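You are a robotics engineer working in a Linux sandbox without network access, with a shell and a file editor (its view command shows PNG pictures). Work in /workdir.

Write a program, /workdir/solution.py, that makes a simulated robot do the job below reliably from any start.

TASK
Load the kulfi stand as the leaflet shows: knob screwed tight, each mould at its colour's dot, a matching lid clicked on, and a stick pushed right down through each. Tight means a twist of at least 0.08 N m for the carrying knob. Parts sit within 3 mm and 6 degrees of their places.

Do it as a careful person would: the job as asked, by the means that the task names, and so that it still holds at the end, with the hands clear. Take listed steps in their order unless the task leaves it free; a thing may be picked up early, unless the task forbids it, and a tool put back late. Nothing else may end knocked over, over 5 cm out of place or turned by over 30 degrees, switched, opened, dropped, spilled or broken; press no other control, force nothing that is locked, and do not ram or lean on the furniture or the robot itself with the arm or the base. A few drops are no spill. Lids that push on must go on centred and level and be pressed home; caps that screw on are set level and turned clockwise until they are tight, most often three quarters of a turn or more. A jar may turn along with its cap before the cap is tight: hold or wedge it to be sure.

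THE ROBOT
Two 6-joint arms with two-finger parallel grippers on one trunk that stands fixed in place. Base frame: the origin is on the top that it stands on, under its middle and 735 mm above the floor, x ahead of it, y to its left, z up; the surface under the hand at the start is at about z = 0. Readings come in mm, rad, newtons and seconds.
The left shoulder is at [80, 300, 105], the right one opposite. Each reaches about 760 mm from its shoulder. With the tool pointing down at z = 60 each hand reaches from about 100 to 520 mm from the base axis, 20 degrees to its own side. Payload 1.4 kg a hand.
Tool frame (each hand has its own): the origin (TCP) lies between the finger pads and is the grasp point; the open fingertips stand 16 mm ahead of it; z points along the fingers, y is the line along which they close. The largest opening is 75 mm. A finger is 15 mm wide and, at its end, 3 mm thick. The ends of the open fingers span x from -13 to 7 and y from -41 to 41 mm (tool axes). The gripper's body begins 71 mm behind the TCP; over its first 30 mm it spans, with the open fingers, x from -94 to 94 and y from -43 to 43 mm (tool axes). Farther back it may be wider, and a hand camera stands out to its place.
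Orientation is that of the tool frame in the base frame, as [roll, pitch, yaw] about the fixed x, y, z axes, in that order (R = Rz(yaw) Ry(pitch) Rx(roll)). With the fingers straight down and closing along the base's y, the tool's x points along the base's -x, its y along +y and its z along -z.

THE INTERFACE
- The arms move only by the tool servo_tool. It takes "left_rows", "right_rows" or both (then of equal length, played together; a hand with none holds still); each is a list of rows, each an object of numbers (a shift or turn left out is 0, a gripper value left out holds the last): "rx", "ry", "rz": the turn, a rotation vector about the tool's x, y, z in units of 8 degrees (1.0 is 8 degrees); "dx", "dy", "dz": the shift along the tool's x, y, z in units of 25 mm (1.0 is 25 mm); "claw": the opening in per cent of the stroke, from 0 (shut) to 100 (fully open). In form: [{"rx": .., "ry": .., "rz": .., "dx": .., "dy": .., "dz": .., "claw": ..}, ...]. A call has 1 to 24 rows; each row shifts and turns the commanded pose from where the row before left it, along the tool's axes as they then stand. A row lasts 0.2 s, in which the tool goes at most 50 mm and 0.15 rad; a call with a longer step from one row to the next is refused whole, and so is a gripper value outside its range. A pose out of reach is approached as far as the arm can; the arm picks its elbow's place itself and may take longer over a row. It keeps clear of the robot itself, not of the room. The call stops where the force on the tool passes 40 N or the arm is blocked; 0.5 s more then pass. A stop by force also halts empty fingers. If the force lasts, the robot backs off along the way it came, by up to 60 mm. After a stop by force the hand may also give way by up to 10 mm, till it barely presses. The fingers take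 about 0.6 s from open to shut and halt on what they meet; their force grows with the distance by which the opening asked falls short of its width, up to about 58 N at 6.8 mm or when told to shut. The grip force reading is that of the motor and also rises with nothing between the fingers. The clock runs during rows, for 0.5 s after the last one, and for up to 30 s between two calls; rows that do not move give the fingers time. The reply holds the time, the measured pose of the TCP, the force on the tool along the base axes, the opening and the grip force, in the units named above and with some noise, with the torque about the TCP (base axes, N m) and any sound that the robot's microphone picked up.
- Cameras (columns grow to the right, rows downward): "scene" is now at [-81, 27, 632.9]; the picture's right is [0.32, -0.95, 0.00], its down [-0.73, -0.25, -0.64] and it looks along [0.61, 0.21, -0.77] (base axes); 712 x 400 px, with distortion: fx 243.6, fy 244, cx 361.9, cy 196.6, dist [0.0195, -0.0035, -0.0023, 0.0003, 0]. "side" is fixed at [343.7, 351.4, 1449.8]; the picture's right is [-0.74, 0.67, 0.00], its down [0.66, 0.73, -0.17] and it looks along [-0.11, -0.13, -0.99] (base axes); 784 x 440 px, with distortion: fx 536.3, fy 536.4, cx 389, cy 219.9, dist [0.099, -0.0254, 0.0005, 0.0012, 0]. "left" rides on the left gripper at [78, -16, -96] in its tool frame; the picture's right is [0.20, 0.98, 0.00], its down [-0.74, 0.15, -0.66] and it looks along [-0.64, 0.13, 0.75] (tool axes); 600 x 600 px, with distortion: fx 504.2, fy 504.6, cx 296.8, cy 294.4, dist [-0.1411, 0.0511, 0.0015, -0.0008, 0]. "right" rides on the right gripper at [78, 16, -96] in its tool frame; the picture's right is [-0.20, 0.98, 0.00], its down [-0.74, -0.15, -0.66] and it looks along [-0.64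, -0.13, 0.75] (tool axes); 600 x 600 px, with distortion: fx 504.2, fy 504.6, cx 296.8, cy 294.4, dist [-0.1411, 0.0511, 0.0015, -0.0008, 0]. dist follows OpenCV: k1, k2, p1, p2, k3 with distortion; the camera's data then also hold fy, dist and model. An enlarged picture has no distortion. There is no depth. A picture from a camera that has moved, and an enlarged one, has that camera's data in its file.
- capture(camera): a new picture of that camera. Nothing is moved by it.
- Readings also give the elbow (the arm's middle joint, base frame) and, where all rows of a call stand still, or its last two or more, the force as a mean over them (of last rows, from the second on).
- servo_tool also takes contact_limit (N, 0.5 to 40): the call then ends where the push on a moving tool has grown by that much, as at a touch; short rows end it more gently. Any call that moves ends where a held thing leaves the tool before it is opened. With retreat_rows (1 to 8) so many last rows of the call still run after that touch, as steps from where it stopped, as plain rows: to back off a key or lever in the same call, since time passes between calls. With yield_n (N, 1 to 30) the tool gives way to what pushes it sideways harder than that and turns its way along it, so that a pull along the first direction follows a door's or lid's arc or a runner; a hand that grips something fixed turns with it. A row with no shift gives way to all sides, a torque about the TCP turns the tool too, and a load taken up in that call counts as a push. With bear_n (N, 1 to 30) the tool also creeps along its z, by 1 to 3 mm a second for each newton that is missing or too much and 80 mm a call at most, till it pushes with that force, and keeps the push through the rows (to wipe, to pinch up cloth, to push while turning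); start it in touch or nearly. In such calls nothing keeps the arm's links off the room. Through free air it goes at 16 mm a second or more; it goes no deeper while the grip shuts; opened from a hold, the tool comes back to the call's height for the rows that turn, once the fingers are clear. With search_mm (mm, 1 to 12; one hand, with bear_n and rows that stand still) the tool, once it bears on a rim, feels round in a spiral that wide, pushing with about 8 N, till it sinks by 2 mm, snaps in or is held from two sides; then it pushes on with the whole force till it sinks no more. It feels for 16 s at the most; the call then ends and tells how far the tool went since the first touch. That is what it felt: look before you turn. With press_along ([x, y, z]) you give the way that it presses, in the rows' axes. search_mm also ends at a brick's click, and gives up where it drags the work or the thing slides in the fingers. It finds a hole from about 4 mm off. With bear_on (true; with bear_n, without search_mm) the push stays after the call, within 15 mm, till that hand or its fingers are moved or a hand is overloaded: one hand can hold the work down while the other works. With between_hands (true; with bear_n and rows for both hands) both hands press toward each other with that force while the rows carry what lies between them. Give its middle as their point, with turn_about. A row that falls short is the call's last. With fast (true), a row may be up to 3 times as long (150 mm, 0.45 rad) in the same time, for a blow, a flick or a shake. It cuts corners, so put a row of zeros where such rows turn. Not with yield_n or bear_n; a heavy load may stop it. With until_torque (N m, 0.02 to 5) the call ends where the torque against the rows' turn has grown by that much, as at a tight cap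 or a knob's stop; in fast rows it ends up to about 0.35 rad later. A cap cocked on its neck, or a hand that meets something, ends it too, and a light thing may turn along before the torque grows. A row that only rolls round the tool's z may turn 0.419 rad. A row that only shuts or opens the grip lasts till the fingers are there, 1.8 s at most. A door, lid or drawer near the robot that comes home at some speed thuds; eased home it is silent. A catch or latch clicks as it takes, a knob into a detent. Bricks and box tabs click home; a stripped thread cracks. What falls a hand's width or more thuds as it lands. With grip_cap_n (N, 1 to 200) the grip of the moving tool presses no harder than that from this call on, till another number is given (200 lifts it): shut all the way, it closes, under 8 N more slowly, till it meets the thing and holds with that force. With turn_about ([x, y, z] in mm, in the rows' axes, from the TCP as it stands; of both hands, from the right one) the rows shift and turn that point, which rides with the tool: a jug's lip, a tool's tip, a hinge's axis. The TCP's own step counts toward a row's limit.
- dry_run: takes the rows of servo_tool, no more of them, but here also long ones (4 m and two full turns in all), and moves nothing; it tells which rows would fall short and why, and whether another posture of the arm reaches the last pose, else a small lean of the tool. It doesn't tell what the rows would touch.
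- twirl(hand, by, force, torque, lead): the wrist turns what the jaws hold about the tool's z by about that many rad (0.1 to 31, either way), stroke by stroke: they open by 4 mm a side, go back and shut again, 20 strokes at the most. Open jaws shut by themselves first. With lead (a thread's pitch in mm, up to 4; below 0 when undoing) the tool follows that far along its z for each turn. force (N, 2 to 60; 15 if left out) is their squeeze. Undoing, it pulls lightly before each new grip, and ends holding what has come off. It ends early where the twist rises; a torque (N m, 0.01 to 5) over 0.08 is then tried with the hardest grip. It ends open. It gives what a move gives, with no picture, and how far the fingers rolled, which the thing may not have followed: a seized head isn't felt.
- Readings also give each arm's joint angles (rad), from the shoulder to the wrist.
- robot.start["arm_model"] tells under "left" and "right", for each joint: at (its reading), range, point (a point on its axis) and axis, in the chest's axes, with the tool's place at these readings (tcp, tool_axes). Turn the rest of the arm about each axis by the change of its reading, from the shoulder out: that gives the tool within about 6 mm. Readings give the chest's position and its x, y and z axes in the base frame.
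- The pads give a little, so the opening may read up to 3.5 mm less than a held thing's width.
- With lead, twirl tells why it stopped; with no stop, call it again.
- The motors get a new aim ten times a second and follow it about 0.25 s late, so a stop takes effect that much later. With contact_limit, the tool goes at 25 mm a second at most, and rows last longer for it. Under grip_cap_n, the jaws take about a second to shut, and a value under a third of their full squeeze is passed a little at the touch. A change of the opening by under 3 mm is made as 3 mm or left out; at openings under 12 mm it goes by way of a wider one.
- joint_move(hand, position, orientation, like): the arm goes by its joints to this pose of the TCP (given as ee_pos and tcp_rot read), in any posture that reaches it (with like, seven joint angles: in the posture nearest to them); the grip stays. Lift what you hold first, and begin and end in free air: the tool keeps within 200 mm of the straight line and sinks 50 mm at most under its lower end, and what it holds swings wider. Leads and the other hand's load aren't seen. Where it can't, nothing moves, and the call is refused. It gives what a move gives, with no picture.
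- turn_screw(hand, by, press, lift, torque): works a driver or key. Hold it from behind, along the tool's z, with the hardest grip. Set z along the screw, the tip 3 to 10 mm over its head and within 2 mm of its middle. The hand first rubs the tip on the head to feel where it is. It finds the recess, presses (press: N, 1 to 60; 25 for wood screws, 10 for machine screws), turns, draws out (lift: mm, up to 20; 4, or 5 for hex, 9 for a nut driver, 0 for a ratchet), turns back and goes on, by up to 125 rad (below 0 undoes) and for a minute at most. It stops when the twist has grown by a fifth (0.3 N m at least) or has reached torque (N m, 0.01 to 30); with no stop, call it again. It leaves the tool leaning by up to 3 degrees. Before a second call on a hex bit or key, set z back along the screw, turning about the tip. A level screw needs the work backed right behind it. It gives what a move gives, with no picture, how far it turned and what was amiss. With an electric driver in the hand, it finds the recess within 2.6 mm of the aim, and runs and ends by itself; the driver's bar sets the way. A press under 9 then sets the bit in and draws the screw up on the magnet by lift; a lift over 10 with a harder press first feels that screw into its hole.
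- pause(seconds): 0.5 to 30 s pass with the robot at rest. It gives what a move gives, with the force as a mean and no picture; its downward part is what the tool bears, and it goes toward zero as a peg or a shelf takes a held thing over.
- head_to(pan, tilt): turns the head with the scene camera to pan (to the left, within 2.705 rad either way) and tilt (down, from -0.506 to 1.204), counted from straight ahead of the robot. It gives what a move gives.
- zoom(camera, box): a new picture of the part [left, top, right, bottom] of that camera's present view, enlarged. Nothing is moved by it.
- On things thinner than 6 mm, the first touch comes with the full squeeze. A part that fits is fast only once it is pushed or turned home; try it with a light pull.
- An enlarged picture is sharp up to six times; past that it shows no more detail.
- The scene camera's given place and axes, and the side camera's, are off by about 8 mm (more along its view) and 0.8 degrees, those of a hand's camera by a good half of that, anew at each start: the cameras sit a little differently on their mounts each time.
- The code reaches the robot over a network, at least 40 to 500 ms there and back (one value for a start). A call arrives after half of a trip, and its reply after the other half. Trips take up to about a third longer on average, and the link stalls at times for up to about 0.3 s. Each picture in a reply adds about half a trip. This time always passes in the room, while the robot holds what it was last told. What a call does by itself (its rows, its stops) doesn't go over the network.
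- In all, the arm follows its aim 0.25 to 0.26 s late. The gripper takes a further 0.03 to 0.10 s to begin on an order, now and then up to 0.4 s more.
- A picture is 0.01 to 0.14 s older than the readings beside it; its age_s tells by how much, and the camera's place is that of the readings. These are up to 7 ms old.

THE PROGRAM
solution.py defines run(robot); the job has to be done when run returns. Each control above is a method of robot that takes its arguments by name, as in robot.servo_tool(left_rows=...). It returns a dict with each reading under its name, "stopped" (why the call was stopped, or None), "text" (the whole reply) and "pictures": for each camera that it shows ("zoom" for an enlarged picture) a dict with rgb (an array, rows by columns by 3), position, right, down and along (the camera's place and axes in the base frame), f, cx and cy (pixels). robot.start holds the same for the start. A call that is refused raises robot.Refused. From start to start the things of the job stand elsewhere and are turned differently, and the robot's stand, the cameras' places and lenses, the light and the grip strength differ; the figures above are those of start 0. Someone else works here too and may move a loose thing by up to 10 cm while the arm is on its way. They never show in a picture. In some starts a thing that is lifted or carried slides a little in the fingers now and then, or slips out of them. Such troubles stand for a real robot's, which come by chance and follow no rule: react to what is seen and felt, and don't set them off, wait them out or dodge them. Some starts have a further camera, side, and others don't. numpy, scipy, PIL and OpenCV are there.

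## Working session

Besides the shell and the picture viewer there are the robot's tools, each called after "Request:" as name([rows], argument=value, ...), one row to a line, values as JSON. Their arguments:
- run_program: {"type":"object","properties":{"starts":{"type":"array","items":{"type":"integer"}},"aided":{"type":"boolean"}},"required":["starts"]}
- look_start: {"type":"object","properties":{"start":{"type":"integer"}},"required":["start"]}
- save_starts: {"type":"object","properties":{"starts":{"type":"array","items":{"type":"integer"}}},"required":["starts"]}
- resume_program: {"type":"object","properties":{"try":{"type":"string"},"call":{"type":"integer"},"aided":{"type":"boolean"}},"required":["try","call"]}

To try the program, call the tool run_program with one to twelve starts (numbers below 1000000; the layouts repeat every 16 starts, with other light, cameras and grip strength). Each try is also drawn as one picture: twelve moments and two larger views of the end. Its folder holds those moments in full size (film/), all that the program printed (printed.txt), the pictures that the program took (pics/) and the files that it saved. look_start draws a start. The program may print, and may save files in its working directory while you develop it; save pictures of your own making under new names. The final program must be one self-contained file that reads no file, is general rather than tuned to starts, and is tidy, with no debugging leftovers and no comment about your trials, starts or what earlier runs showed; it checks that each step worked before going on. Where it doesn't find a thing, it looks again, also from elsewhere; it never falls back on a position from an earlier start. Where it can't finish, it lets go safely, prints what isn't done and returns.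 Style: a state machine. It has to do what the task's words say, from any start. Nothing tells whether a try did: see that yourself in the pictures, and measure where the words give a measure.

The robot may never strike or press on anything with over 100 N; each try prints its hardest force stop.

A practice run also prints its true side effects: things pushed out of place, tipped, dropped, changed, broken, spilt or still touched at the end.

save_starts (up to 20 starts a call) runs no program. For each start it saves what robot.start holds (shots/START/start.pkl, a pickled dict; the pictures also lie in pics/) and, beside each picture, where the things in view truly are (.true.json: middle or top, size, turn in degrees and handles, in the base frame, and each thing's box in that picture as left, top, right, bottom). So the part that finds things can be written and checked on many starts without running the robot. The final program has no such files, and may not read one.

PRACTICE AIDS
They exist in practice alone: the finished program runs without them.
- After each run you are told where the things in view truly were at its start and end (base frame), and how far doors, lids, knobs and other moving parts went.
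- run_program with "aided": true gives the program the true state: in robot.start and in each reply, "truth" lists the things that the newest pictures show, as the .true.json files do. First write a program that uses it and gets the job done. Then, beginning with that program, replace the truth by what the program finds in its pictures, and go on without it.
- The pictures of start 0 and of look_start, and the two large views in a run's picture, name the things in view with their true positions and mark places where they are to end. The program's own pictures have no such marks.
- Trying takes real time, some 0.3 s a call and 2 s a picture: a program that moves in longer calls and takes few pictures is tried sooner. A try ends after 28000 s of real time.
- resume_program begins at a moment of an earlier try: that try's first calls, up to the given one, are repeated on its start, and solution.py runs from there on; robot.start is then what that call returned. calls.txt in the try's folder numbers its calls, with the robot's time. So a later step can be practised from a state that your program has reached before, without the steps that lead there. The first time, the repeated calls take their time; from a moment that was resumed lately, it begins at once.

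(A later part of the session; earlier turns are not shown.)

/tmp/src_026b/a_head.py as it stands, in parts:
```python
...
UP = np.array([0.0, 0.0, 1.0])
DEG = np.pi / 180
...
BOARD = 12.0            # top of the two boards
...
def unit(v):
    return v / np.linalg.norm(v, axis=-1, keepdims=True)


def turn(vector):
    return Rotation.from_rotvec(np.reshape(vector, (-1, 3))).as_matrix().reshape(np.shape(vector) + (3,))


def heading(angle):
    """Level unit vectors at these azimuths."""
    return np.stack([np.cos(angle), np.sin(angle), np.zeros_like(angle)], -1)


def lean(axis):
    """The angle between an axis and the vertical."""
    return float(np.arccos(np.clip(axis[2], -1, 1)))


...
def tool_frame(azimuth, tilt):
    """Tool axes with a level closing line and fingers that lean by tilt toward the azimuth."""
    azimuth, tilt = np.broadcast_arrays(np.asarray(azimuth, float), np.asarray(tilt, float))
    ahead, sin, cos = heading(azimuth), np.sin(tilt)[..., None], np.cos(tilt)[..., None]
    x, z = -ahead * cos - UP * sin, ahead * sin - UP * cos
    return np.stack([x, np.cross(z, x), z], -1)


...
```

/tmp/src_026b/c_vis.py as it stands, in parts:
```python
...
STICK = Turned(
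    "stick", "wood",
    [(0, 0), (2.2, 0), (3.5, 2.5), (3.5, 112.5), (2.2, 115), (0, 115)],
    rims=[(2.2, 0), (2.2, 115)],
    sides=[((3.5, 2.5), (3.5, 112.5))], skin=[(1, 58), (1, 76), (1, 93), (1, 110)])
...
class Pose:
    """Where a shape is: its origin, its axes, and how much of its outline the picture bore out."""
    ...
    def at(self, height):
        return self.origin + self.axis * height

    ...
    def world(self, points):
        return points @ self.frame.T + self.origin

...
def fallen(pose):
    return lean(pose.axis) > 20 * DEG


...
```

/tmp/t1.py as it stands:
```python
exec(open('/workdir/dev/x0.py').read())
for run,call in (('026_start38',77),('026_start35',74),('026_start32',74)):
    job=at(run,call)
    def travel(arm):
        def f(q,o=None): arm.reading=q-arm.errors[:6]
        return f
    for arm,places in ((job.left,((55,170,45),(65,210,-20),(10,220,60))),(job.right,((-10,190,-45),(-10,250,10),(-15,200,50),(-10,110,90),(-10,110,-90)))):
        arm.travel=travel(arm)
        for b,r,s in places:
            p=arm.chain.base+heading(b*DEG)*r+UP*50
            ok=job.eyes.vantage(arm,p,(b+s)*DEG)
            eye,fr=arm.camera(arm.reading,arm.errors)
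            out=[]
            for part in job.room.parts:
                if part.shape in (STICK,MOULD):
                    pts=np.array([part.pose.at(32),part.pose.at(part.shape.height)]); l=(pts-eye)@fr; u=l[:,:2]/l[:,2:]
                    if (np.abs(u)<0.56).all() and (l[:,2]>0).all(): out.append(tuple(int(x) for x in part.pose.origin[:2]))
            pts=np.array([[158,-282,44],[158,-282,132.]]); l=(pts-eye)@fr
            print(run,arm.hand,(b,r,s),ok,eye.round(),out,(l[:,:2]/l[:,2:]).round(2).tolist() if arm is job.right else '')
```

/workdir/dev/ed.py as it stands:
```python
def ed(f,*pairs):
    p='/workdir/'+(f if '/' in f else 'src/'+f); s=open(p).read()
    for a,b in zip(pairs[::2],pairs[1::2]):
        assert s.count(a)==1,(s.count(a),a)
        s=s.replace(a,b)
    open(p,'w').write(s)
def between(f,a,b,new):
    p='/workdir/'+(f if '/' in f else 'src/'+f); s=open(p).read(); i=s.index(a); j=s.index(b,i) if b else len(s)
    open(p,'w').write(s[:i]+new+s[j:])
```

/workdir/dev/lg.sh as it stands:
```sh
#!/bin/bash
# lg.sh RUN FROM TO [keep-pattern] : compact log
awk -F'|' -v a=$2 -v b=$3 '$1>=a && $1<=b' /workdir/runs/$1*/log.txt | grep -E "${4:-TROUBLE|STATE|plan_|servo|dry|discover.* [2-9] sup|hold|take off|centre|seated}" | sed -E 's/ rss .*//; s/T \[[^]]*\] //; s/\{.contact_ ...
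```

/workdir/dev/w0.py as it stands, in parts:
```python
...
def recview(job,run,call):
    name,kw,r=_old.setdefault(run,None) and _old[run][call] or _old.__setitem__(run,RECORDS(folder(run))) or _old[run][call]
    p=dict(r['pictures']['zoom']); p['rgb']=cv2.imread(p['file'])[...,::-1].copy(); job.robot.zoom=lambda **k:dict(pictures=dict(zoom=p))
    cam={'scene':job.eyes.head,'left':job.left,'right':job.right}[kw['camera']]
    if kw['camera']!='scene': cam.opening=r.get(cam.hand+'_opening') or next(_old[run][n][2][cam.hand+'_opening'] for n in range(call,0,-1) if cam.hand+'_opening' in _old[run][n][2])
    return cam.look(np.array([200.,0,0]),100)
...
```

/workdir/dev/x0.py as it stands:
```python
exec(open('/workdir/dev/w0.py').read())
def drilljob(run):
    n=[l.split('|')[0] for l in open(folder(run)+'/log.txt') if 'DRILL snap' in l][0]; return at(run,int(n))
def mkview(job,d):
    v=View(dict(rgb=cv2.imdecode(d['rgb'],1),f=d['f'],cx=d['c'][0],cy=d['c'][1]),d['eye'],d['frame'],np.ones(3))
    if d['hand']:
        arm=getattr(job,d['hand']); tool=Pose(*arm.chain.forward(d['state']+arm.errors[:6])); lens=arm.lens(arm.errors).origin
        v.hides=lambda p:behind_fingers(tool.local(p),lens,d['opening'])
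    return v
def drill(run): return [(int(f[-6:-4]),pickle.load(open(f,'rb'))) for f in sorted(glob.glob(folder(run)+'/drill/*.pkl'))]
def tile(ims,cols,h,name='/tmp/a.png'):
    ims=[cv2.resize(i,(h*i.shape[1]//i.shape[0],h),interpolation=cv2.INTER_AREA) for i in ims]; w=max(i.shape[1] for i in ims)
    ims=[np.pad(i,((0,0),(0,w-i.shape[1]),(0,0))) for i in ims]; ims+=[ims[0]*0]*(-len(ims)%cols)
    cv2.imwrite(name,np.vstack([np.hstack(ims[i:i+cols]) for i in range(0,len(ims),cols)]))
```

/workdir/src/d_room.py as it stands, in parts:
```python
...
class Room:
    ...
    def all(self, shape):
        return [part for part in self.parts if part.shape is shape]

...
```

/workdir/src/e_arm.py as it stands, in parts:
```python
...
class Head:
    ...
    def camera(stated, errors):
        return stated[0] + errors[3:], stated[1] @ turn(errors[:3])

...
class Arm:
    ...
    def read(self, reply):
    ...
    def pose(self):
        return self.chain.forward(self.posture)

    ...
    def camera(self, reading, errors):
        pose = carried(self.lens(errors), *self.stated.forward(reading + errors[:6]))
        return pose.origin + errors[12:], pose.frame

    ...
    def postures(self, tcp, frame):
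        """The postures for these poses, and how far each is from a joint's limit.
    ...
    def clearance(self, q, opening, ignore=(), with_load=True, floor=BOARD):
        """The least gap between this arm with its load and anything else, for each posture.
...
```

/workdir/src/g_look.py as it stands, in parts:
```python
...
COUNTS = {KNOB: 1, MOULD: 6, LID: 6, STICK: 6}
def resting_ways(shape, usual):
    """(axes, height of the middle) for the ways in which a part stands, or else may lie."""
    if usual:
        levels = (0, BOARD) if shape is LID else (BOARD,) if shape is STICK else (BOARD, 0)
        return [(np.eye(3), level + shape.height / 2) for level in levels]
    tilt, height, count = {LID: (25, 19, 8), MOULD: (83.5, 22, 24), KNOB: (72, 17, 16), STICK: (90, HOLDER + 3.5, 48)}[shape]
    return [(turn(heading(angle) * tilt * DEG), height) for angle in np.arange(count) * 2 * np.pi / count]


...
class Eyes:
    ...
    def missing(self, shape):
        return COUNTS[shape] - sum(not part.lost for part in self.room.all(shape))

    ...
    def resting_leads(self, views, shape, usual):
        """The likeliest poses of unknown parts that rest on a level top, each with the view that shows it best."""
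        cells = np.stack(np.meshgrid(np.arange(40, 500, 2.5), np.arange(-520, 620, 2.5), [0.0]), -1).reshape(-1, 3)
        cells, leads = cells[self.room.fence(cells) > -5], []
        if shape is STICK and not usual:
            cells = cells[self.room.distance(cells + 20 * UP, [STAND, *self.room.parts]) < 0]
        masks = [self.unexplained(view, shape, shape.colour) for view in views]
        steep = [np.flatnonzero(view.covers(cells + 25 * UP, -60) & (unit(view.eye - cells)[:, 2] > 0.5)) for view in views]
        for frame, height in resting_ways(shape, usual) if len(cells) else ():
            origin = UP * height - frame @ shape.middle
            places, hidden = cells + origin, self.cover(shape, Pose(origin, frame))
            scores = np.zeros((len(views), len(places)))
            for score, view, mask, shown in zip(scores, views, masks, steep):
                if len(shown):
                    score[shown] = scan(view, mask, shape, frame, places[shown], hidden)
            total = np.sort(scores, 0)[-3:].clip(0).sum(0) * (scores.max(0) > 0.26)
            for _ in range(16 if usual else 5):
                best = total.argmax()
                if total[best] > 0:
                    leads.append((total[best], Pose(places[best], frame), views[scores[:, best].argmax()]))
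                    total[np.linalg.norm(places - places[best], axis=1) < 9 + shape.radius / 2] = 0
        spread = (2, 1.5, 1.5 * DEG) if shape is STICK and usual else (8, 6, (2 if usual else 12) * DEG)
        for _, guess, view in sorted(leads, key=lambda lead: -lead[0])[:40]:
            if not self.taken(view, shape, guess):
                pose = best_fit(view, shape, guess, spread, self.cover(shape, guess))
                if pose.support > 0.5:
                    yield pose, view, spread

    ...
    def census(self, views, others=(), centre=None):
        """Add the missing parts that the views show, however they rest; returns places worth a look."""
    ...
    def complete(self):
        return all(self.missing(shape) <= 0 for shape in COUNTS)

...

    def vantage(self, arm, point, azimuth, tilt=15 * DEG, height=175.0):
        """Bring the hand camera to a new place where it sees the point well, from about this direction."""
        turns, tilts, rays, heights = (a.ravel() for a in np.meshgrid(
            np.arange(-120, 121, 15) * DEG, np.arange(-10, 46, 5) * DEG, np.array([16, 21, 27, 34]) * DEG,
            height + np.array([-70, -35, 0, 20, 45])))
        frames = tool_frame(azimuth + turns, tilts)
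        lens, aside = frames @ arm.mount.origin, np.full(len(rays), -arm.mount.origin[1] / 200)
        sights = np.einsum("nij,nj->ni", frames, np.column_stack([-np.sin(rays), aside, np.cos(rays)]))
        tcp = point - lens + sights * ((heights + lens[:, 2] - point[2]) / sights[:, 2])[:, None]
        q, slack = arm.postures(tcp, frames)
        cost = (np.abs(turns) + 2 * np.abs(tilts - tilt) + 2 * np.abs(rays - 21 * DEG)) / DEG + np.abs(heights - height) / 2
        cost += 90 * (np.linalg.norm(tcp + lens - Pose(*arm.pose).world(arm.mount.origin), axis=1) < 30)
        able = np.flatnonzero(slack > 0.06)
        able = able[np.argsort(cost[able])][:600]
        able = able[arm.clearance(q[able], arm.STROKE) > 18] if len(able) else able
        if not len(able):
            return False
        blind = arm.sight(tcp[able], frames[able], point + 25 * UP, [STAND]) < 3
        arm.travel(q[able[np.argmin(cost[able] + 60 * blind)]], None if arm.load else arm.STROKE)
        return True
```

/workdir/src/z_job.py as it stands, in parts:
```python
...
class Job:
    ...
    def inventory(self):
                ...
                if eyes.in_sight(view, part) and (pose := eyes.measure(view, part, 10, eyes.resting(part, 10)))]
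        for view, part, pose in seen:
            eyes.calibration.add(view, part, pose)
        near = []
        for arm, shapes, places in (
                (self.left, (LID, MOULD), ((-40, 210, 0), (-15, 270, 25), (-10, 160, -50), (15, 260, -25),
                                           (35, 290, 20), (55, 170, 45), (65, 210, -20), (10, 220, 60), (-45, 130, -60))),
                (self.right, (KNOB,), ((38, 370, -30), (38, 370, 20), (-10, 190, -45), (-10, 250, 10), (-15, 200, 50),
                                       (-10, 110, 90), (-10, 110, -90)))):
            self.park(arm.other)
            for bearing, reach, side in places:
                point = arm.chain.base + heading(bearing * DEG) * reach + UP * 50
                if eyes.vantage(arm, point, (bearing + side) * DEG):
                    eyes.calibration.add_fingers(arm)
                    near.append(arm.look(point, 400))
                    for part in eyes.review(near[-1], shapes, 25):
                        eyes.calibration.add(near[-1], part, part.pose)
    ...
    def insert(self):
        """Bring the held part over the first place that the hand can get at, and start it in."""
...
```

```bash
cd /workdir && cat src/c_vis.py
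```

```text
# ---------------------------------------------------------------- pictures

def camera_pose(picture):
    axes = np.column_stack([picture["right"], picture["down"], picture["along"]])
    return np.array(picture["position"], float), Rotation.from_matrix(axes).as_matrix()


def sample(image, pixels):
    """The image's values at an array of sub-pixel places; zero outside."""
    flat = np.clip(pixels, -9, 9999).reshape(-1, 2).astype(np.float32)
    grid = np.pad(flat, ((0, -len(flat) % 256 or 256), (0, 0))).reshape(-1, 256, 2)
    values = cv2.remap(image, grid, None, cv2.INTER_LINEAR)
    return values.reshape(grid.size // 2, -1)[:len(flat)].reshape(pixels.shape[:-1] + image.shape[2:])


def edge_field(image, blur):
    """Edge strength over the grain, as a vector at twice the edge normal's angle."""
    image = cv2.GaussianBlur(image, (0, 0), blur)
    gx, gy = cv2.Scharr(image, -1, 1, 0) / 32, cv2.Scharr(image, -1, 0, 1) / 32
    field = np.dstack([(gx * gx - gy * gy).sum(2), (2 * gx * gy).sum(2)])
    size = np.sqrt(np.linalg.norm(field, axis=2, keepdims=True))
    return field / (size + 1e-3) / max(np.median(size), 0.35)


def doubled(normals):
    x, y = normals[..., 0], normals[..., 1]
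    return np.stack([x * x - y * y, 2 * x * y], -1)


FINGER_Z = [-70, -50, -37, -20, 0, 16]
FINGER_BACK, FINGER_FRONT = [-94, -64, -49, -35, -18.5, -5], [12, 11, 10, 8, 6.5, 6]
FINGER_THICK = [35, 33, 23, 10, 5, 3]


def behind_fingers(points, eye, opening):
    """Which points the fingers hide from eye, all in the tool frame."""
    z = np.arange(-70.0, 18, 3)
    share = (z - eye[2]) / np.maximum(points[..., 2:] - eye[2], 1e-6)
    x = eye[0] + share * (points[..., :1] - eye[0])
    y = np.abs(eye[1] + share * (points[..., 1:2] - eye[1])) - opening / 2
    inside = ((x > np.interp(z, FINGER_Z, FINGER_BACK) - 2) & (x < np.interp(z, FINGER_Z, FINGER_FRONT) + 2)
              & ((y > 0) | (z < -69)) & (y < np.interp(z, FINGER_Z, FINGER_THICK) + 2))
    return (inside & (share < 0.97)).any(-1)


class View:
    """An undistorted picture with its camera's pose, its edges and its colours."""

    def __init__(self, picture, eye, frame, balance, hides=None):
        self.rgb = np.ascontiguousarray(picture["rgb"])
        self.focal, self.centre = picture["f"], np.array([picture["cx"], picture["cy"]])
        self.eye, self.frame, self.hides = eye, frame, hides
        self.balance, self.masks, self.coarse = balance, {}, {}
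        self.edges = (edge_field(self.tones(), 1.0) * 32).astype(np.int16)

    def tones(self):
        return np.sqrt(self.rgb.astype(np.float32) * 255)

    def depth(self, points):
        return np.maximum((points - self.eye) @ self.frame[:, 2], 1.0)

    def project(self, points):
        across = (points - self.eye) @ self.frame[:, :2]
        return across / self.depth(points)[..., None] * self.focal + self.centre

    def covers(self, points, border=3):
        pixels = self.project(points)
        size = np.array(self.rgb.shape[1::-1])
        return ((pixels > border) & (pixels < size - 1 - border)).all(-1)

    def shows(self, points):
        """Which points are in the picture and not behind the fingers."""
        seen = self.covers(points)
        return seen if self.hides is None else seen & ~self.hides(points)

    def normals(self, points, tangents):
        along = self.project(points + 0.05 * tangents) - self.project(points)
        return unit(along[..., ::-1] * [1, -1] + 1e-12)

    def mask(self, colour):
        """How well each pixel has this colour, from 0 to 1."""
        if colour.endswith("any"):
            return np.max([self.mask(colour.replace("any", name)) for name in FLAVOURS], 0)
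        if colour not in self.masks:
            smooth = cv2.GaussianBlur(self.rgb, (0, 0), 1.0).astype(np.float32) / 255
            smooth *= self.balance.astype(np.float32) ** (1 - np.minimum.reduce(cv2.split(smooth))[..., None] ** 4)
            hue, saturation, value = cv2.split(cv2.cvtColor(smooth, cv2.COLOR_RGB2HSV))
            masks = {"black": np.clip((0.42 - value) / 0.12, 0, 1) * (saturation * value < 0.09)}
            for name, (middle, width, palest, darkest) in TINTS.items():
                off = np.abs(np.abs(np.abs(hue - middle) - 180) - 180)
                masks[name] = np.clip((width - off) / 6, 0, 1) * np.clip((saturation - palest) / 0.12, 0, 1) * (value > darkest)
            self.masks = {name: (mask * 255).astype(np.uint8) for name, mask in masks.items()}
        return self.masks[colour] / np.float32(255)

    def paint(self, colour, points):
        return sample(self.mask(colour), self.project(points))

    def depth_map(self, cells, solid, step):
        """For each pixel the depth of the nearest solid one among cells step mm apart; zero at the fingers."""
        covered = self.covers(cells)
        cells, depths = cells[covered], np.full(self.rgb.shape[:2], 1e4, np.float32)
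        column, row = self.project(cells).astype(int).T
        np.minimum.at(depths, (row, column), np.where(solid[covered], self.depth(cells), 1e4) * self.shows(cells))
        size = 1 + int(step * self.focal / self.depth(cells).mean())
        return cv2.erode(depths, np.ones((size, size)))

    def read(self, image, depths, points):
        """The image's values at the points; zero where a point lies behind what the depth map holds."""
        pixels = self.project(points)
        return sample(image, pixels) * (self.depth(points) < sample(depths, pixels) + 8)

    def rough_edges(self, points, normals, grain):
        """Edge evidence from 0 to 1 for outlines that may be off by about grain mm."""
        level = max(0, int(round(2 * np.log2(grain * self.focal / self.depth(points).mean()))))
        shrink = 2 ** (-level / 2)
        if level not in self.coarse:
            small = cv2.resize(self.tones(), None, fx=shrink, fy=shrink, interpolation=cv2.INTER_AREA)
            field = edge_field(small, 0.8)
            self.coarse[level] = field / (np.linalg.norm(field, axis=2, keepdims=True) + 4)
        field = sample(self.coarse[level], (self.project(points) + 0.5) * shrink - 0.5)
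        return (field * doubled(normals)).sum(-1)

    def nearest_edges(self, pixels, normals, reach):
        """For each outline point the offset along its normal to the likeliest edge, and a weight."""
        steps = np.arange(-np.ceil(reach.max(initial=1)) - 2, np.ceil(reach.max(initial=1)) + 3)
        field = sample(self.edges, pixels[:, None] + normals[:, None] * steps[:, None]) / 32
        strength = (field * doubled(normals)[:, None]).sum(-1)
        before, middle, after = strength[:, :-2], strength[:, 1:-1], strength[:, 2:]
        peak = (middle >= before) & (middle > after) & (middle > 1.5)
        offset = steps[1:-1] + 0.5 * (before - after) / np.minimum(before - 2 * middle + after, -1e-6)
        nearness = np.exp(-0.5 * (offset / reach[:, None]) ** 2) * (np.abs(offset) < 1.5 * reach[:, None])
        merit = np.where(peak, middle / (np.abs(middle) + 6) * nearness, 0)
        best = np.arange(len(pixels)), merit.argmax(1)
        found = merit[best] > 0
        return np.where(found, offset[best], 0), found * np.clip((middle[best] - 1) / 4, 0, 1)


# ---------------------------------------------------------------- shapes

def circle(radius, height, count, centre=(0, 0, 0)):
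    """Points and tangents of a level circle."""
    angles = np.arange(count) * 2 * np.pi / count
    return heading(angles) * radius + UP * height + centre, heading(angles + np.pi / 2)


class Turned:
    """A part that is round about its z axis, given by the corners of its half section.

    rims are the corners that show as edges, sides the slopes that show as silhouettes,
    and skin two circles that have the part's colour.
    """

    spins = (0.0,)

    def __init__(self, name, colour, section, rims, sides, skin):
        self.name, self.colour, self.sides = name, colour, sides
        self.radius, self.height = np.max(section, 0)
        self.middle, self.envelope = UP * self.height / 2, np.vstack(sides).T[::-1]
        rings = [circle(r, h, int(np.clip(4 * r, 16, 64))) for r, h in rims]
        points, tangents = (np.vstack(part) for part in zip(*rings))
        self.points = points * self.bulge(points)
        ahead = points + 0.01 * tangents
        self.tangents = unit(ahead * self.bulge(ahead) - self.points)
        self.skin = np.vstack([circle(r, h, 6)[0] for r, h in skin])
        self.hull = np.vstack([circle(r, h, 4 + int(r / 2))[0] for (r0, h0), (r1, h1) in sides
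                               for r, h in np.linspace((r0, h0), (r1, h1), 2 + int((h1 - h0) / 12))])
        solid = np.zeros((int(self.height * 10) + 21, int(self.radius * 10) + 11), np.uint8)
        corners = [(round(r * 10) if r else -9, round(h * 10) + 10) for r, h in section]
        cv2.fillPoly(solid, [np.array(corners, np.int32)], 1)
        self.solid = cv2.erode(solid, np.ones((5, 5), np.uint8))

    def bulge(self, points):
        """The factors by which the real surface lies out from the round one."""
        return 1.0

    def distance(self, x, y, z):
        """Roughly how far points in the part's frame are from it."""
        radius = np.interp(z, *self.envelope)
        return np.maximum(np.hypot(x, y) - radius - 0.5, np.abs(z - self.height / 2) - self.height / 2)

    def contains(self, points):
        points = points / self.bulge(points)
        row = np.clip(points[..., 2] * 10 + 10.5, 0, self.solid.shape[0] - 1).astype(int)
        column = np.minimum(np.hypot(points[..., 0], points[..., 1]) * 10 + 0.5, self.solid.shape[1] - 1)
        return self.solid[row, column.astype(int)] > 0

    def outline(self, eye):
        """Points and tangents of the rims and silhouettes seen from eye, in the part's frame."""
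        points, tangents = [self.points], [self.tangents]
        for (r0, h0), (r1, h1) in self.sides:
            cosine = (r0 + (r1 - r0) / (h1 - h0) * (eye[2] - h0)) / max(np.hypot(eye[0], eye[1]), 1e-6)
            count = max(4, int((h1 - h0) / 2))
            for sign in (-1, 1) if abs(cosine) < 1 else ():
                out = heading(np.arctan2(eye[1], eye[0]) + sign * np.arccos(cosine))
                start, run = out * r0 + UP * h0, out * (r1 - r0) + UP * (h1 - h0)
                line = start + np.outer((np.arange(count) + 0.5) / count, run)
                points.append(line * self.bulge(line))
                tangents.append(np.tile(unit(run), (count, 1)))
        points, tangents = np.vstack(points), np.vstack(tangents)
        rays = points[:, None] + unit(eye - points)[:, None] * np.geomspace(0.6, 110, 24)[:, None]
        seen = ~self.contains(rays).any(1)
        return points[seen], tangents[seen]


class Lobed(Turned):
    """The knob, whose head has eight lobes."""

    spins = (0.0, 15 * DEG, 30 * DEG)

    def bulge(self, points):
        wave = np.cos(8 * np.arctan2(points[..., 1:2], points[..., :1])) * (points[..., 2:] > 17.5)
        return 1 + wave * [0.049, 0.049, 0]


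class Lines:
    """A shape whose outline is the same from all sides."""

    name = "lines"  #dev
    spins = (0.0,)

    def __init__(self, lines, middle=(0, 0, 0)):
        self.points, self.tangents = (np.vstack(part) for part in zip(*lines))
        self.middle = np.array(middle, float)

    def outline(self, eye):
        return self.points, self.tangents


class Stand(Lines):
    """The stand's deck: six dots and six rings, about the point where the post leaves it."""

    COLOURS = FLAVOURS * 2
    radius, height = 94.0, POST_TOP - DECK

    def __init__(self):
        spokes = heading(np.arange(6) * np.pi / 3)
        self.dots, self.rings = spokes * DOT_CIRCLE, spokes * RING_CIRCLE
        circles = [circle(9.45, 0, 36, dot) for dot in self.dots]
        circles += [circle(r, -0.5, 30, ring) for ring in self.rings for r in (19.3, 25.5)]
        super().__init__(circles + [circle(41.8, 0, 36), circle(93.7, -45, 48), circle(1.8, self.height, 12)])

    def distance(self, x, y, z):
        """Roughly how far points in the stand's frame are from its base, cups, rings, deck and post."""
        out, angle = np.hypot(x, y), (np.arctan2(y, x) + np.pi / 6) % (np.pi / 3) - np.pi / 6
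        ring, level = np.hypot(out * np.cos(angle) - RING_CIRCLE, out * np.sin(angle)), np.abs(z + 3.5) - 2.5
        pieces = [(out - self.radius, z + 45), (np.abs(ring - 16) - 2, z + 36), (np.abs(ring - 22.4) - 3.2, level),
                  (out - 42, level), (out - 5, z - self.height)]
        return np.max(pieces, 1).min(0)


class Fingers(Lines):
    """The silhouettes of the wide open fingertips, in the tool frame."""

    EDGES = [((-4, 0, 16), (4.8, 0, 16)), ((-6.2, 0, 14.8), (-22, 0, -4.2)), ((6, 3, 13.5), (6, 6.6, -9)),
             ((6, 1.1, 15.7), (6, 2.3, 15.7))]

    def __init__(self):
        lines = [np.linspace(a, b, 14) + [0, 37.45, 0] for a, b in self.EDGES]
        lines += [line * [1, -1, 1] for line in lines]
        super().__init__([(line, unit(np.gradient(line, axis=0))) for line in lines])


LID = Turned(
    "lid", "any",
    [(4.15, 11), (22, 11), (22, 0), (24.5, 0), (24.5, 13), (9, 13), (9, 18), (6.6, 18), (4.15, 15.5)],
    rims=[(24.5, 0), (24.5, 13), (9, 13), (9, 18), (6.6, 18), (4.15, 15.5)],
    sides=[((24.5, 0), (24.5, 13))], skin=[(14, 12), (21, 7)])
MOULD = Turned(
    "mould", "any",
    [(0, 0), (12.2, 0), (20.8, 74.5), (20.8, 90), (19.6, 90), (19.6, 88), (7.2, 88), (4.4, 85.1),
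     (4.4, 10), (0, 10)],
    rims=[(12.2, 0), (20.8, 90), (19.6, 90), (19.5, 88), (7.2, 88), (4.4, 85.1)],
    sides=[((12.2, 0), (20.8, 74.5)), ((20.8, 74.5), (20.8, 90))], skin=[(16, 84), (12, 60)])
KNOB = Lobed(
    "knob", "black",
    [(0, 0), (8, 0), (8, 18), (14.35, 18), (14.35, 31), (11.45, 34), (0, 34)],
    rims=[(8, 0), (14.35, 18), (14.35, 31), (11.45, 34)],
    sides=[((8, 0), (8, 17)), ((14.35, 18), (14.35, 31))], skin=[(9, 25), (4, 10)])
STICK = Turned(
    "stick", "wood",
    [(0, 0), (2.2, 0), (3.5, 2.5), (3.5, 112.5), (2.2, 115), (0, 115)],
    rims=[(2.2, 0), (2.2, 115)],
    sides=[((3.5, 2.5), (3.5, 112.5))], skin=[(1, 58), (1, 76), (1, 93), (1, 110)])
STAND = Stand()
FINGERS = Fingers()


@dataclass
class Pose:
    """Where a shape is: its origin, its axes, and how much of its outline the picture bore out."""

    origin: np.ndarray
    frame: np.ndarray
    support: float = 0.0

    @property
    def axis(self):
        return self.frame[:, 2]

    def at(self, height):
        return self.origin + self.axis * height

    def raised(self, height):
        return Pose(self.origin + UP * height, self.frame)

    def world(self, points):
        return points @ self.frame.T + self.origin

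    def local(self, points):
        return (points - self.origin) @ self.frame


def carried(hold, tcp, frame):
    """The pose of a part that lies at hold in a tool with this pose."""
    return Pose(tcp + frame @ hold.origin, frame @ hold.frame, hold.support)


def aligned(pose, frame):
    """The same place and axis as pose, with the spin about the axis taken from frame."""
    return Pose(pose.origin, swing(frame[:, 2], pose.axis) @ frame, pose.support)


def flipped(shape, pose):
    """The same place with the shape's ends swapped."""
    return Pose(pose.at(shape.height), pose.frame * [1, -1, -1], pose.support)


def fallen(pose):
    return lean(pose.axis) > 20 * DEG


def upright(origin):
    return Pose(np.array(origin, float), np.eye(3))


def visible_outline(view, shape, pose, hidden):
    points, tangents = shape.outline(pose.local(view.eye))
    points, tangents = pose.world(points), tangents @ pose.frame.T
    seen = view.shows(points)
    if hidden is not None:
        seen &= ~hidden(points, view.eye)
    return points[seen], tangents[seen]


def fit(views, shape, guess, spread, hidden=None, reaches=(2.5, 1.8, 1.2, 0.8, 0.5, 0.4), start=None):
    """Move a shape from the guess until its outline lies on the edges of the views.

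    spread tells how far the guess is trusted: level and upward in mm, the lean and perhaps the yaw in rad.
    hidden(points, eye) tells which points other things cover.
    """
    trust = np.diag(1 / np.array([*spread, 1.0])[[0, 0, 1, 2, 2, 3]] ** 2)
    pose = start or guess
    moved = np.r_[pose.world(shape.middle) - guess.world(shape.middle), np.cross(guess.axis, pose.axis)]
    for reach in reaches:
        pivot, columns = pose.world(shape.middle), []
        for view in views:
            points, tangents = visible_outline(view, shape, pose, hidden)
            if len(points) < 12:
                continue
            pixels, normals = view.project(points), view.normals(points, tangents)
            scale = view.focal / view.depth(points)
            offsets, weights = view.nearest_edges(pixels, normals, np.maximum(reach * scale, 1.2))
            inward = -(normals * (pixels - view.centre)).sum(1) / view.focal
            slopes = np.column_stack([normals, inward]) @ view.frame.T
            columns.append((np.hstack([slopes, np.cross(points - pivot, slopes)]),
                            offsets / scale, weights, np.maximum(0.3, 1 / scale)))
        if not columns:
            return Pose(guess.origin, guess.frame, 0.0)
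        slopes, offsets, weights, tolerance = (np.concatenate(part) for part in zip(*columns))
        step = np.zeros(6)
        for _ in range(4):
            misses = (offsets - slopes @ step) / np.maximum(reach / 2, tolerance / 2)
            weighted = slopes.T * (weights / (1 + misses ** 2) / (2 * tolerance) ** 2)
            step = np.linalg.solve(weighted @ slopes + trust, weighted @ offsets - trust @ moved)
        moved += step
        rotation = turn(step[3:])
        support = np.mean(weights * (np.abs(offsets - slopes @ step) < tolerance))
        pose = Pose(pivot + step[:3] + rotation @ (pose.origin - pivot), rotation @ pose.frame, support)
    return pose


def best_fit(view, shape, guess, spread, hidden=None, enough=0.85):
    """A fit that starts afresh from places near by while it may have caught neighbouring edges."""
    starts = [Pose(guess.origin, guess.frame @ turn(UP * spin)) for spin in shape.spins]
    best = max((fit([view], shape, start, spread, hidden) for start in starts), key=lambda p: p.support)
    outward = best.world(shape.middle) - view.eye
    for nudge in (view.frame[:, 1] * 1.4, outward * 0.04, view.frame[:, 0] * 1.4):
        for origin in (best.origin + nudge, best.origin - nudge):
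            if 0.25 < best.support < enough:
                other = fit([view], shape, guess, spread, hidden, (1.2, 0.8, 0.6, 0.4), Pose(origin, best.frame))
                best = max(best, other, key=lambda p: p.support)
    return best


def grid_around(centre, radius, step):
    line = np.arange(-np.ceil(radius / step), np.ceil(radius / step) + 1) * step
    x, y = (a.ravel() for a in np.meshgrid(line, line))
    return (np.column_stack([x, y, 0 * x]) + centre)[np.hypot(x, y) <= radius + step / 2]


def scan(view, mask, shape, frame, places, hidden):
    """A rough score from 0 to 1 for the shape with these axes and its origin at each place on the mask."""
    scores = np.zeros(len(places))
    skin = shape.skin @ frame.T
    likely = np.flatnonzero(sample(mask, view.project(places[:, None] + skin[::5])).max(1) > 0.3)
    likely = likely[sample(mask, view.project(places[likely, None] + skin)).mean(1) > 0.4]
    tiles = np.unique((places[likely, :2] - places[:, :2].min(0)) // 40, axis=0, return_inverse=True)[1]
    for tile in np.unique(tiles):
        members = likely[tiles.ravel() == tile]
        middle = Pose(places[members].mean(0), frame)
        points, tangents = visible_outline(view, shape, middle, hidden)
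        if len(points) < 30:
            continue
        shifted = points + (places[members] - middle.origin)[:, None]
        evidence = view.rough_edges(shifted, view.normals(points, tangents), 1.2)
        scores[members] = evidence.sum(1) / (len(points) + 20)
    return scores


def find_stand(view, centre, radius):
    """The stand's pose from its coloured dots, or None."""
    places = grid_around(np.array([centre[0], centre[1], DECK]), radius, 4.0)
    best, guess = 0.0, None
    for yaw in np.arange(0, np.pi, 8 * DEG):
        frame = turn(UP * yaw)
        score = np.zeros(len(places))
        for dot, colour in zip(STAND.dots @ frame.T, STAND.COLOURS):
            score += view.paint(colour, places[:, None] + dot + circle(5, 0, 3)[0]).mean(1)
            score -= view.paint(colour, places[:, None] + dot * [[0.3], [1.6]]).mean(1)
        if score.max() > best:
            best, guess = score.max(), Pose(places[score.argmax()], frame)
    if best < 2.2:
        return None
    pose = fit([view], STAND, guess, (30, 30, 8 * DEG, 8 * DEG), reaches=(5, 4, 3, 2.5, 2, 1.5, 1, 0.7, 0.5, 0.4))
    return pose if pose.support > 0.4 else None
```

```bash
cd /workdir && python3 - <<'E'
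import sys; sys.path.insert(0,'dev')
from ed import *
between('g_look.py','    def vantage(self','        blind = arm.sight','''    def vantage(self, arm, point, azimuth, tilt=15 * DEG, height=175.0):
        """Bring the hand camera to a new place where it sees the point well, from about this direction.

        The fingers stay above any part that is not found yet; only the right hand comes near the sticks.
        """
        turns, tilts, rolls, rays, heights = (a.ravel() for a in np.meshgrid(
            np.arange(-120, 121, 15) * DEG, np.arange(-10, 46, 5) * DEG, np.array([0, 14]) * DEG,
            np.array([16, 21, 27, 34]) * DEG, height + np.array([-70, -35, 0, 20, 45])))
        outward = np.cross(unit((point - arm.chain.base) * [1, 1, 0]), UP)
        frames = turn(np.outer(rolls, outward)) @ tool_frame(azimuth + turns, tilts)
        lens, aside = frames @ arm.mount.origin, np.full(len(rays), -arm.mount.origin[1] / 200)
        sights = np.einsum("nij,nj->ni", frames, np.column_stack([-np.sin(rays), aside, np.cos(rays)]))
        tcp = point - lens + sights * ((heights + lens[:, 2] - point[2]) / sights[:, 2])[:, None]
        q, slack = arm.postures(tcp, frames)
        cost = (np.abs(turns) + 2 * (np.abs(tilts - tilt) + rolls + np.abs(rays - 21 * DEG))) / DEG
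        cost += np.abs(heights - height) / 2
        cost += 90 * (np.linalg.norm(tcp + lens - Pose(*arm.pose).world(arm.mount.origin), axis=1) < 30)
        unseen = [shape.height for shape in COUNTS if self.missing(shape) > 0 and (shape is not STICK or arm.hand == "right")]
        able = np.flatnonzero((slack > 0.06) & (heights > BOARD + max(unseen, default=0) + 35) & (sights[:, 2] < -0.3))
        able = able[np.argsort(cost[able])][:800]
        able = able[arm.clearance(q[able], arm.STROKE) > 18] if len(able) else able
        if not len(able):
            return False
''')
ed('g_look.py','''    return [(turn(heading(angle) * tilt * DEG), height) for angle in np.arange(count) * 2 * np.pi / count]
''','''    ways = [(tilt, height, count)] + [(5, BOARD + STICK.height / 2, 8)] * (shape is STICK)
    return [(turn(heading(angle) * tilt * DEG), height)
            for tilt, height, count in ways for angle in np.arange(count) * 2 * np.pi / count]
''','''may lie."""
    if usual:''','''may lean or lie."""
    if usual:''',
'''        spread = (2, 1.5, 1.5 * DEG) if shape is STICK and usual else (8, 6, (2 if usual else 12) * DEG)
        for _, guess, view in sorted(leads, key=lambda lead: -lead[0])[:40]:
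''','''        for _, guess, view in sorted(leads, key=lambda lead: -lead[0])[:40]:
            spread = (2, 1.5, 1.5 * DEG) if shape is STICK and not fallen(guess) else (8, 6, (2 if usual else 12) * DEG)
''')
E
sed -i 's/for run,call in (.*/for run,call in (("026_start38",77),("026_start35",74),("026_start32",74)):/; s/    def travel(arm):/    job.eyes.missing=lambda s:1\n    def travel(arm):/' /tmp/t1.py; python3 /tmp/t1.py | grep right
cat > /tmp/t3.py <<'E'
exec(open('/workdir/dev/x0.py').read())
import time
run='028_start57'; job=at(run,924)
def LOG(*a):
    if a[0]=='see' and 'discover' in a[1]: print(*a)
over=[recview(job,run,n) for n in (925,926,927,928)]
for calls in ((930,932,934),(937,941,945)):
    job=at(run,924); views=[recview(job,run,n) for n in calls]; t=time.time()
    print(job.eyes.census(views,over,np.array([210,-337,25.])),job.eyes.complete(),time.time()-t)
    print([(p.pose.at(57.5),lean(p.pose.axis)/DEG) for p in job.room.all(STICK) if not p.lost and p.pose.origin[0]<215])
E
python3 /tmp/t3.py
```

```text
026_start38 right (-10, 190, -45) True [ 198. -207.  249.] [(319, -334), (299, -285), (247, -335), (174, -332)] [[-0.48, -0.86], [-0.67, -0.59]]
026_start38 right (-10, 250, 10) True [ 182. -325.  249.] [(319, -334), (299, -285)] [[0.3, -2.04], [0.76, -2.76]]
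026_start38 right (-15, 200, 50) True [ 144. -418.  249.] [(319, -334), (299, -285), (247, -335), (231, -288)] [[0.61, -0.76], [0.89, -0.49]]
026_start38 right (-10, 110, 90) True [  87. -254.  249.] [(319, -334), (299, -285), (247, -335), (174, -332), (231, -288)] [[0.05, -0.71], [0.11, -0.43]]
026_start38 right (-10, 110, -90) True [  87. -254.  249.] [(319, -334), (299, -285), (247, -335), (174, -332), (231, -288)] [[0.05, -0.71], [0.11, -0.43]]
026_start35 right (-10, 190, -45) True [ 179. -226.  244.] [(341, -336), (366, -387), (291, -385), (271, -336), (222, -385), (201, -337)] [[-0.35, -0.94], [-0.49, -0.68]]
026_start35 right (-10, 250, 10) True [ 148. -329.  244.] [(341, -336), (366, -387), (291, -385), (271, -336)] [[0.33, -1.45], [0.65, -1.44]]
026_start35 right (-15, 200, 50) True [ 133. -412.  244.] [(341, -336), (366, -387), (291, -385), (271, -336)] [[0.55, -0.71], [0.8, -0.43]]
026_start35 right (-10, 110, 90) False [ 133. -412.  244.] [(341, -336), (366, -387), (291, -385), (271, -336)] [[0.55, -0.71], [0.8, -0.43]]
026_start35 right (-10, 110, -90) False [ 133. -412.  244.] [(341, -336), (366, -387), (291, -385), (271, -336)] [[0.55, -0.71], [0.8, -0.43]]
026_start32 right (-10, 190, -45) True [ 192. -229.  251.] [(370, -333), (294, -336), (230, -332)] [[-0.46, -1.05], [-0.64, -0.83]]
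026_start32 right (-10, 250, 10) True [ 163. -327.  251.] [(349, -283), (370, -333), (294, -336), (280, -284)] [[0.29, -1.7], [0.63, -1.89]]
026_start32 right (-15, 200, 50) True [ 146. -406.  251.] [(349, -283), (370, -333), (294, -336), (280, -284), (230, -332), (207, -282)] [[0.56, -0.83], [0.83, -0.57]]
026_start32 right (-10, 110, 90) False [ 146. -406.  251.] [(349, -283), (370, -333), (294, -336), (280, -284), (230, -332), (207, -282)] [[0.56, -0.83], [0.83, -0.57]]
026_start32 right (-10, 110, -90) False [ 146. -406.  251.] [(349, -283), (370, -333), (294, -336), (280, -284), (230, -332), (207, -282)] [[0.56, -0.83], [0.83, -0.57]]Traceback (most recent call last):
  File "/tmp/t3.py", line 3, in <module>
    run='028_start57'; job=at(run,924)
                           ~~^^^^^^^^^
  File "<string>", line 9, in at
  File "sol", line 2380, in LOAD
FileNotFoundError: [Errno 2] No such file or directory: '/workdir/runs/028_start57/snaps/924.pkl'
```

```bash
cd /workdir && cat > /tmp/t1.py <<'E'
exec(open('/workdir/dev/x0.py').read())
for run,call in (("026_start38",77),("026_start35",74),("026_start32",74)):
    job=at(run,call); job.eyes.missing=lambda s:1; arm=job.right; r0=arm.reading
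    job.room.parts=[p for p in job.room.parts if p.shape is not STICK]; job.room.holders=job.room.holders[:1]
    def f(q,o=None): arm.reading=q-arm.errors[:6]
    arm.travel=f
    for b,r,s in [(b,r,s) for b in (-15,10) for r in (130,150) for s in (-80,80)]:
        arm.reading=r0
        p=arm.chain.base+heading(b*DEG)*r+UP*50
        ok=job.eyes.vantage(arm,p,(b+s)*DEG)
        eye,fr=arm.camera(arm.reading,arm.errors); out=[]
        for x,y in ((158,-285),(178,-335),(208,-335)):
            pts=np.array([[x,y,44],[x,y,127.]]); l=(pts-eye)@fr; out.append((l[:,:2]/l[:,2:]).round(2).tolist())
        print(run[-2:],(b,r,s),ok,eye.round(),out) if ok else 0
E
python3 /tmp/t1.py; ls runs/028_start57/snaps | sort -n | awk '$1+0>915 && $1+0<960' | tr '\n' ' '
```

```text
38 (-15, 130, -80) True [ 141. -234.  249.] [[[-0.12, -0.86], [-0.14, -0.61]], [[-0.13, -0.52], [-0.14, -0.25]], [[-0.0, -0.46], [0.02, -0.19]]]
38 (-15, 130, 80) True [  88. -357.  249.] [[[0.27, -0.67], [0.39, -0.41]], [[-0.01, -0.6], [0.01, -0.33]], [[-0.03, -0.45], [-0.02, -0.18]]]
38 (-15, 150, -80) True [ 188. -226.  249.] [[[-0.34, -0.88], [-0.45, -0.64]], [[-0.23, -0.54], [-0.27, -0.26]], [[-0.08, -0.51], [-0.08, -0.23]]]
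38 (-15, 150, 80) True [ 117. -391.  249.] [[[0.38, -0.68], [0.54, -0.41]], [[0.09, -0.68], [0.15, -0.42]], [[0.02, -0.53], [0.05, -0.26]]]
38 (10, 130, -80) True [ 107. -213.  249.] [[[-0.21, -0.64], [-0.25, -0.37]], [[-0.3, -0.42], [-0.36, -0.14]], [[-0.2, -0.33], [-0.23, -0.06]]]
38 (10, 130, 80) True [ 111. -347.  249.] [[[0.09, -0.71], [0.15, -0.45]], [[-0.22, -0.78], [-0.28, -0.53]], [[-0.29, -0.62], [-0.36, -0.35]]]
38 (10, 150, -80) True [ 147. -186.  249.] [[[-0.34, -0.64], [-0.43, -0.37]], [[-0.35, -0.39], [-0.42, -0.11]], [[-0.23, -0.32], [-0.27, -0.05]]]
38 (10, 150, 80) True [ 152. -366.  249.] [[[0.22, -0.77], [0.34, -0.52]], [[-0.06, -0.97], [-0.05, -0.75]], [[-0.19, -0.8], [-0.24, -0.55]]]
35 (-15, 150, -80) True [  88. -248.  235.] [[[0.07, -0.81], [0.14, -0.49]], [[-0.04, -0.51], [-0.02, -0.2]], [[0.06, -0.43], [0.1, -0.13]]]
35 (-15, 150, 80) True [  53. -338.  235.] [[[0.27, -0.66], [0.4, -0.34]], [[0.01, -0.52], [0.05, -0.21]], [[0.03, -0.4], [0.06, -0.1]]]
35 (10, 150, -80) True [  61. -237.  235.] [[[-0.13, -0.6], [-0.12, -0.27]], [[-0.29, -0.42], [-0.32, -0.11]], [[-0.22, -0.32], [-0.23, -0.03]]]
35 (10, 150, 80) True [  67. -333.  235.] [[[0.01, -0.64], [0.06, -0.31]], [[-0.28, -0.61], [-0.32, -0.28]], [[-0.29, -0.47], [-0.33, -0.15]]]
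32 (-15, 150, -80) True [ 117. -259.  251.] [[[-0.0, -0.94], [0.04, -0.71]], [[-0.11, -0.6], [-0.11, -0.32]], [[0.0, -0.5], [0.03, -0.22]]]
32 (-15, 150, 80) True [  85. -333.  251.] [[[0.25, -0.79], [0.38, -0.53]], [[-0.02, -0.62], [0.0, -0.35]], [[-0.0, -0.48], [0.02, -0.2]]]
32 (10, 150, -80) True [  94. -238.  251.] [[[-0.18, -0.72], [-0.21, -0.45]], [[-0.35, -0.51], [-0.42, -0.23]], [[-0.27, -0.39], [-0.31, -0.12]]]
32 (10, 150, 80) True [  96. -319.  251.] [[[-0.0, -0.77], [0.04, -0.5]], [[-0.31, -0.74], [-0.39, -0.47]], [[-0.32, -0.57], [-0.39, -0.29]]]
917.pkl 923.pkl 
```

```bash
cd /workdir && python3 - <<'E'
import sys; sys.path.insert(0,'dev')
from ed import *
ed('z_job.py','(-10, 110, 90), (-10, 110, -90)','(-15, 150, 80), (10, 150, -80)')
E
sed -i 's/924/923/g' /tmp/t3.py; python3 /tmp/t3.py;  dev/lg.sh 028_start60 240 300 "TROUBLE|STATE|plan_|servo|hold|centre|register" 150 | tail -60
```

```text
see discover stick 1 sup 0.6524290399693647 [ 199.97 -341.35   11.72] lean 1.1916927713941943
see discover stick 1 sup 0.7181905521341795 [ 210.85 -335.92    9.77] lean 1.9104941167166005
see discover stick 4 sup 0.8535516296546812 [ 209.34 -336.6    11.79] lean 5.325852737739104
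[] True 19.928640842437744
[(array([ 205.37, -340.24,   69.52]), 5.9162295128384645)]
see discover stick 4 sup 0.9395208475563563 [ 209.57 -336.19   12.09] lean 5.804947220376114
[] True 18.58767318725586
[(array([ 204.23, -339.43,   69.37]), 5.56287336006655)]
267|490 hold [-0.11 -0.13 0.13] [-19.27 0.45 -53.96]
267|490 centre 0 [ 1.18 0.2 47.68] 0.3
268|492 servo r 1 [345.6, -162.8, 153.2] F [1.5, 1.7, -0.3] o 39.7 27.7 
269|492 see register 0.60 yaw -0.15 sup 0.68 [0.58 0.72 0.03] lean 0.01 d [ 0.11 -0.16 0.08]
269|492 hold [-0.05 -0.1 0.04] [-19.26 0.44 -53.96]
269|492 centre 0 [ 1.05 0.42 47.77] 0.3
270|494 servo r 4 c22 [344.8, -163.7, 148.0] F [1.2, 0.8, 3.4] o 39.7 27.7 
271|494 see register 0.57 yaw -0.01 sup 0.63 [ 0.19 0.04 -0.43] lean 0.0 d [ 0.16 -0.01 -0.42]
271|494 hold [-0.05 -0.08 0.06] [-19.79 0.6 -53.76]
271|494 centre 1 [-0.37 -0.08 42.88] 0.26
272|495 servo r 4 c0.5 [344.9, -163.6, 148.2] F [-0.8, 0.2, -0.5] o 39.7 28.0 stopped in row 2 (right hand): the force on the tool changed by as muc s
273|497 servo r 3 c22 [344.2, -162.7, 148.0] F [0.9, 0.5, 4.9] o 39.7 28.0 
274|497 see register 0.55 yaw -0.00 sup 0.62 [-0.18 0.5 0.09] lean 0.0 d [-0.18 0.49 0.08]
274|497 hold [-0.34 -0.07 0.35] [-20.36 0.83 -53.55]
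274|497 centre 2 [-0.58 -0.27 42.72] 0.39
275|498 servo r 4 c0.5 [344.7, -162.8, 148.4] F [-0.7, 0.1, 0.0] o 39.7 27.7 stopped in row 2 (right hand): the force on the tool changed by as muc st
276|499 servo r 1 [342.7, -163.1, 152.4] F [-7.2, -3.8, -7.3] o 39.7 27.6 
277|499 see register 0.57 yaw -0.03 sup 0.63 [0.03 0.44 0.17] lean 0.0 d [-0.08 0.25 0.19]
277|499 hold [-0.41 -0.11 0.36] [-20.89 0.93 -53.34]
277|499 centre 0 [-3.26 -0.64 47.35] 1.62
278|501 servo r 1 [344.4, -162.6, 153.2] F [1.7, 0.6, 0.5] o 39.5 27.6 
279|501 see register 0.61 yaw -0.01 sup 0.67 [ 0.02 -0.7 0.2 ] lean 0.0 d [ 0. -0.73 0.2 ]
279|501 hold [-0.33 -0.09 0.26] [-20.95 0.98 -53.32]
279|501 centre 0 [-0.83 -0.42 47.5 ] 0.85
280|503 servo r 4 c22 [343.1, -163.5, 148.7] F [1.3, 1.8, 3.8] o 39.5 27.5 
281|503 see register 0.55 yaw -0.04 sup 0.63 [ 0.31 0.87 -0.33] lean 0.0 d [ 0.2 0.67 -0.33]
281|503 hold [-0.42 -0.07 0.33] [-21.43 1.11 -53.13]
281|503 centre 1 [-0.77 -0.34 42.76] 0.22
282|504 servo r 4 c0.5 [343.2, -163.2, 148.9] F [0.5, 0.2, 0.9] o 39.5 27.4 stopped in row 2 (right hand): the force on the tool changed by as muc sto
283|506 servo r 3 c22 [343.1, -162.4, 148.6] F [2.4, -0.4, 5.0] o 39.5 27.3 
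284|506 see register 0.58 yaw -0.02 sup 0.65 [-0.45 0.37 -0.09] lean 0.0 d [-0.5 0.26 -0.09]
284|506 hold [-0.77 -0.07 0.78] [-21.76 1.15 -52.99]
284|506 centre 2 [-0.25 -0.13 42.46] 0.11
285|507 servo r 4 c0.5 [343.3, -162.8, 149.0] F [-0.8, -0.5, 1.4] o 39.5 27.4 stopped in row 2 (right hand): the force on the tool changed by as muc s
286|508 servo r 1 [343.3, -163.2, 152.7] F [-2.0, -0.7, -2.8] o 39.5 27.9 
287|508 see register 0.62 yaw 0.04 sup 0.69 [0.64 0.13 0.69] lean 0.0 d [0.75 0.34 0.7 ]
287|508 hold [-0.65 -0.03 0.55] [-22.26 1.36 -52.78]
287|508 centre 0 [-1.98 -0.51 46.51] 1.02
288|509 servo r 1 [344.4, -162.5, 154.1] F [2.7, 2.3, 1.2] o 39.5 27.8 
289|509 see register 0.64 yaw 0.03 sup 0.71 [-0.1 -1.41 -0.16] lean 0.0 d [-0.02 -1.25 -0.14]
289|509 hold [-0.53 -0.07 0.38] [-22.27 1.37 -52.77]
289|509 centre 0 [-0.26 0.88 47.5 ] 0.6
290|511 servo r 4 c22 [343.2, -161.9, 149.5] F [4.1, 1.6, 6.1] o 39.5 27.5 
291|511 see register 0.59 yaw -0.06 sup 0.66 [-0.24 0.83 -0.27] lean 0.0 d [-0.41 0.51 -0.26]
291|511 hold [-0.7 -0.01 0.55] [-22.38 1.43 -52.72]
291|511 centre 1 [ 0.98 1.03 42.75] 0.8
292|513 servo r 4 c0.5 [344.1, -162.7, 149.5] F [-1.6, -0.1, -2.0] o 39.5 27.7 stopped in row 2 (right hand): the force on the tool changed by as muc 
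293|514 servo r 3 c22 [343.5, -161.8, 149.4] F [1.8, 0.8, 5.4] o 39.5 27.5 
294|514 see register 0.60 yaw -0.03 sup 0.67 [-0.01 0.64 -0.41] lean 0.0 d [-0.09 0.5 -0.4 ]
294|514 hold [-0.83 -0.02 0.7 ] [-22.8 1.55 -52.54]
294|514 centre 2 [ 1.08 1.07 42.59] 0.48
295|516 servo r 4 c0.5 [341.3, -162.8, 149.9] F [-2.3, -0.2, -1.0] o 39.5 27.6 stopped in row 2 (right hand): the force on the tool changed by as muc 
296|517 servo r 1 [343.0, -163.5, 153.4] F [-5.8, -2.4, -6.7] o 39.5 27.5 
297|517 see register 0.62 yaw 0.03 sup 0.69 [ 0.38 -1.29 0.62] lean 0.0 d [ 0.49 -1.09 0.6 ]
297|517 hold [-0.69 -0.02 0.48] [-23.22 1.65 -52.35]
297|517 centre 0 [-2.63 0.36 46.96] 0.96
298|518 servo r 1 [343.4, -162.9, 154.7] F [6.0, 3.2, 3.2] o 39.5 27.6 
298|518 TROUBLE the pink mould did not go in
298|518 STATE recover
300|523 servo r 9 c22 [342.7, -162.7, 195.3] F [-6.1, -4.7, -7.9] o 39.5 27.7 
```

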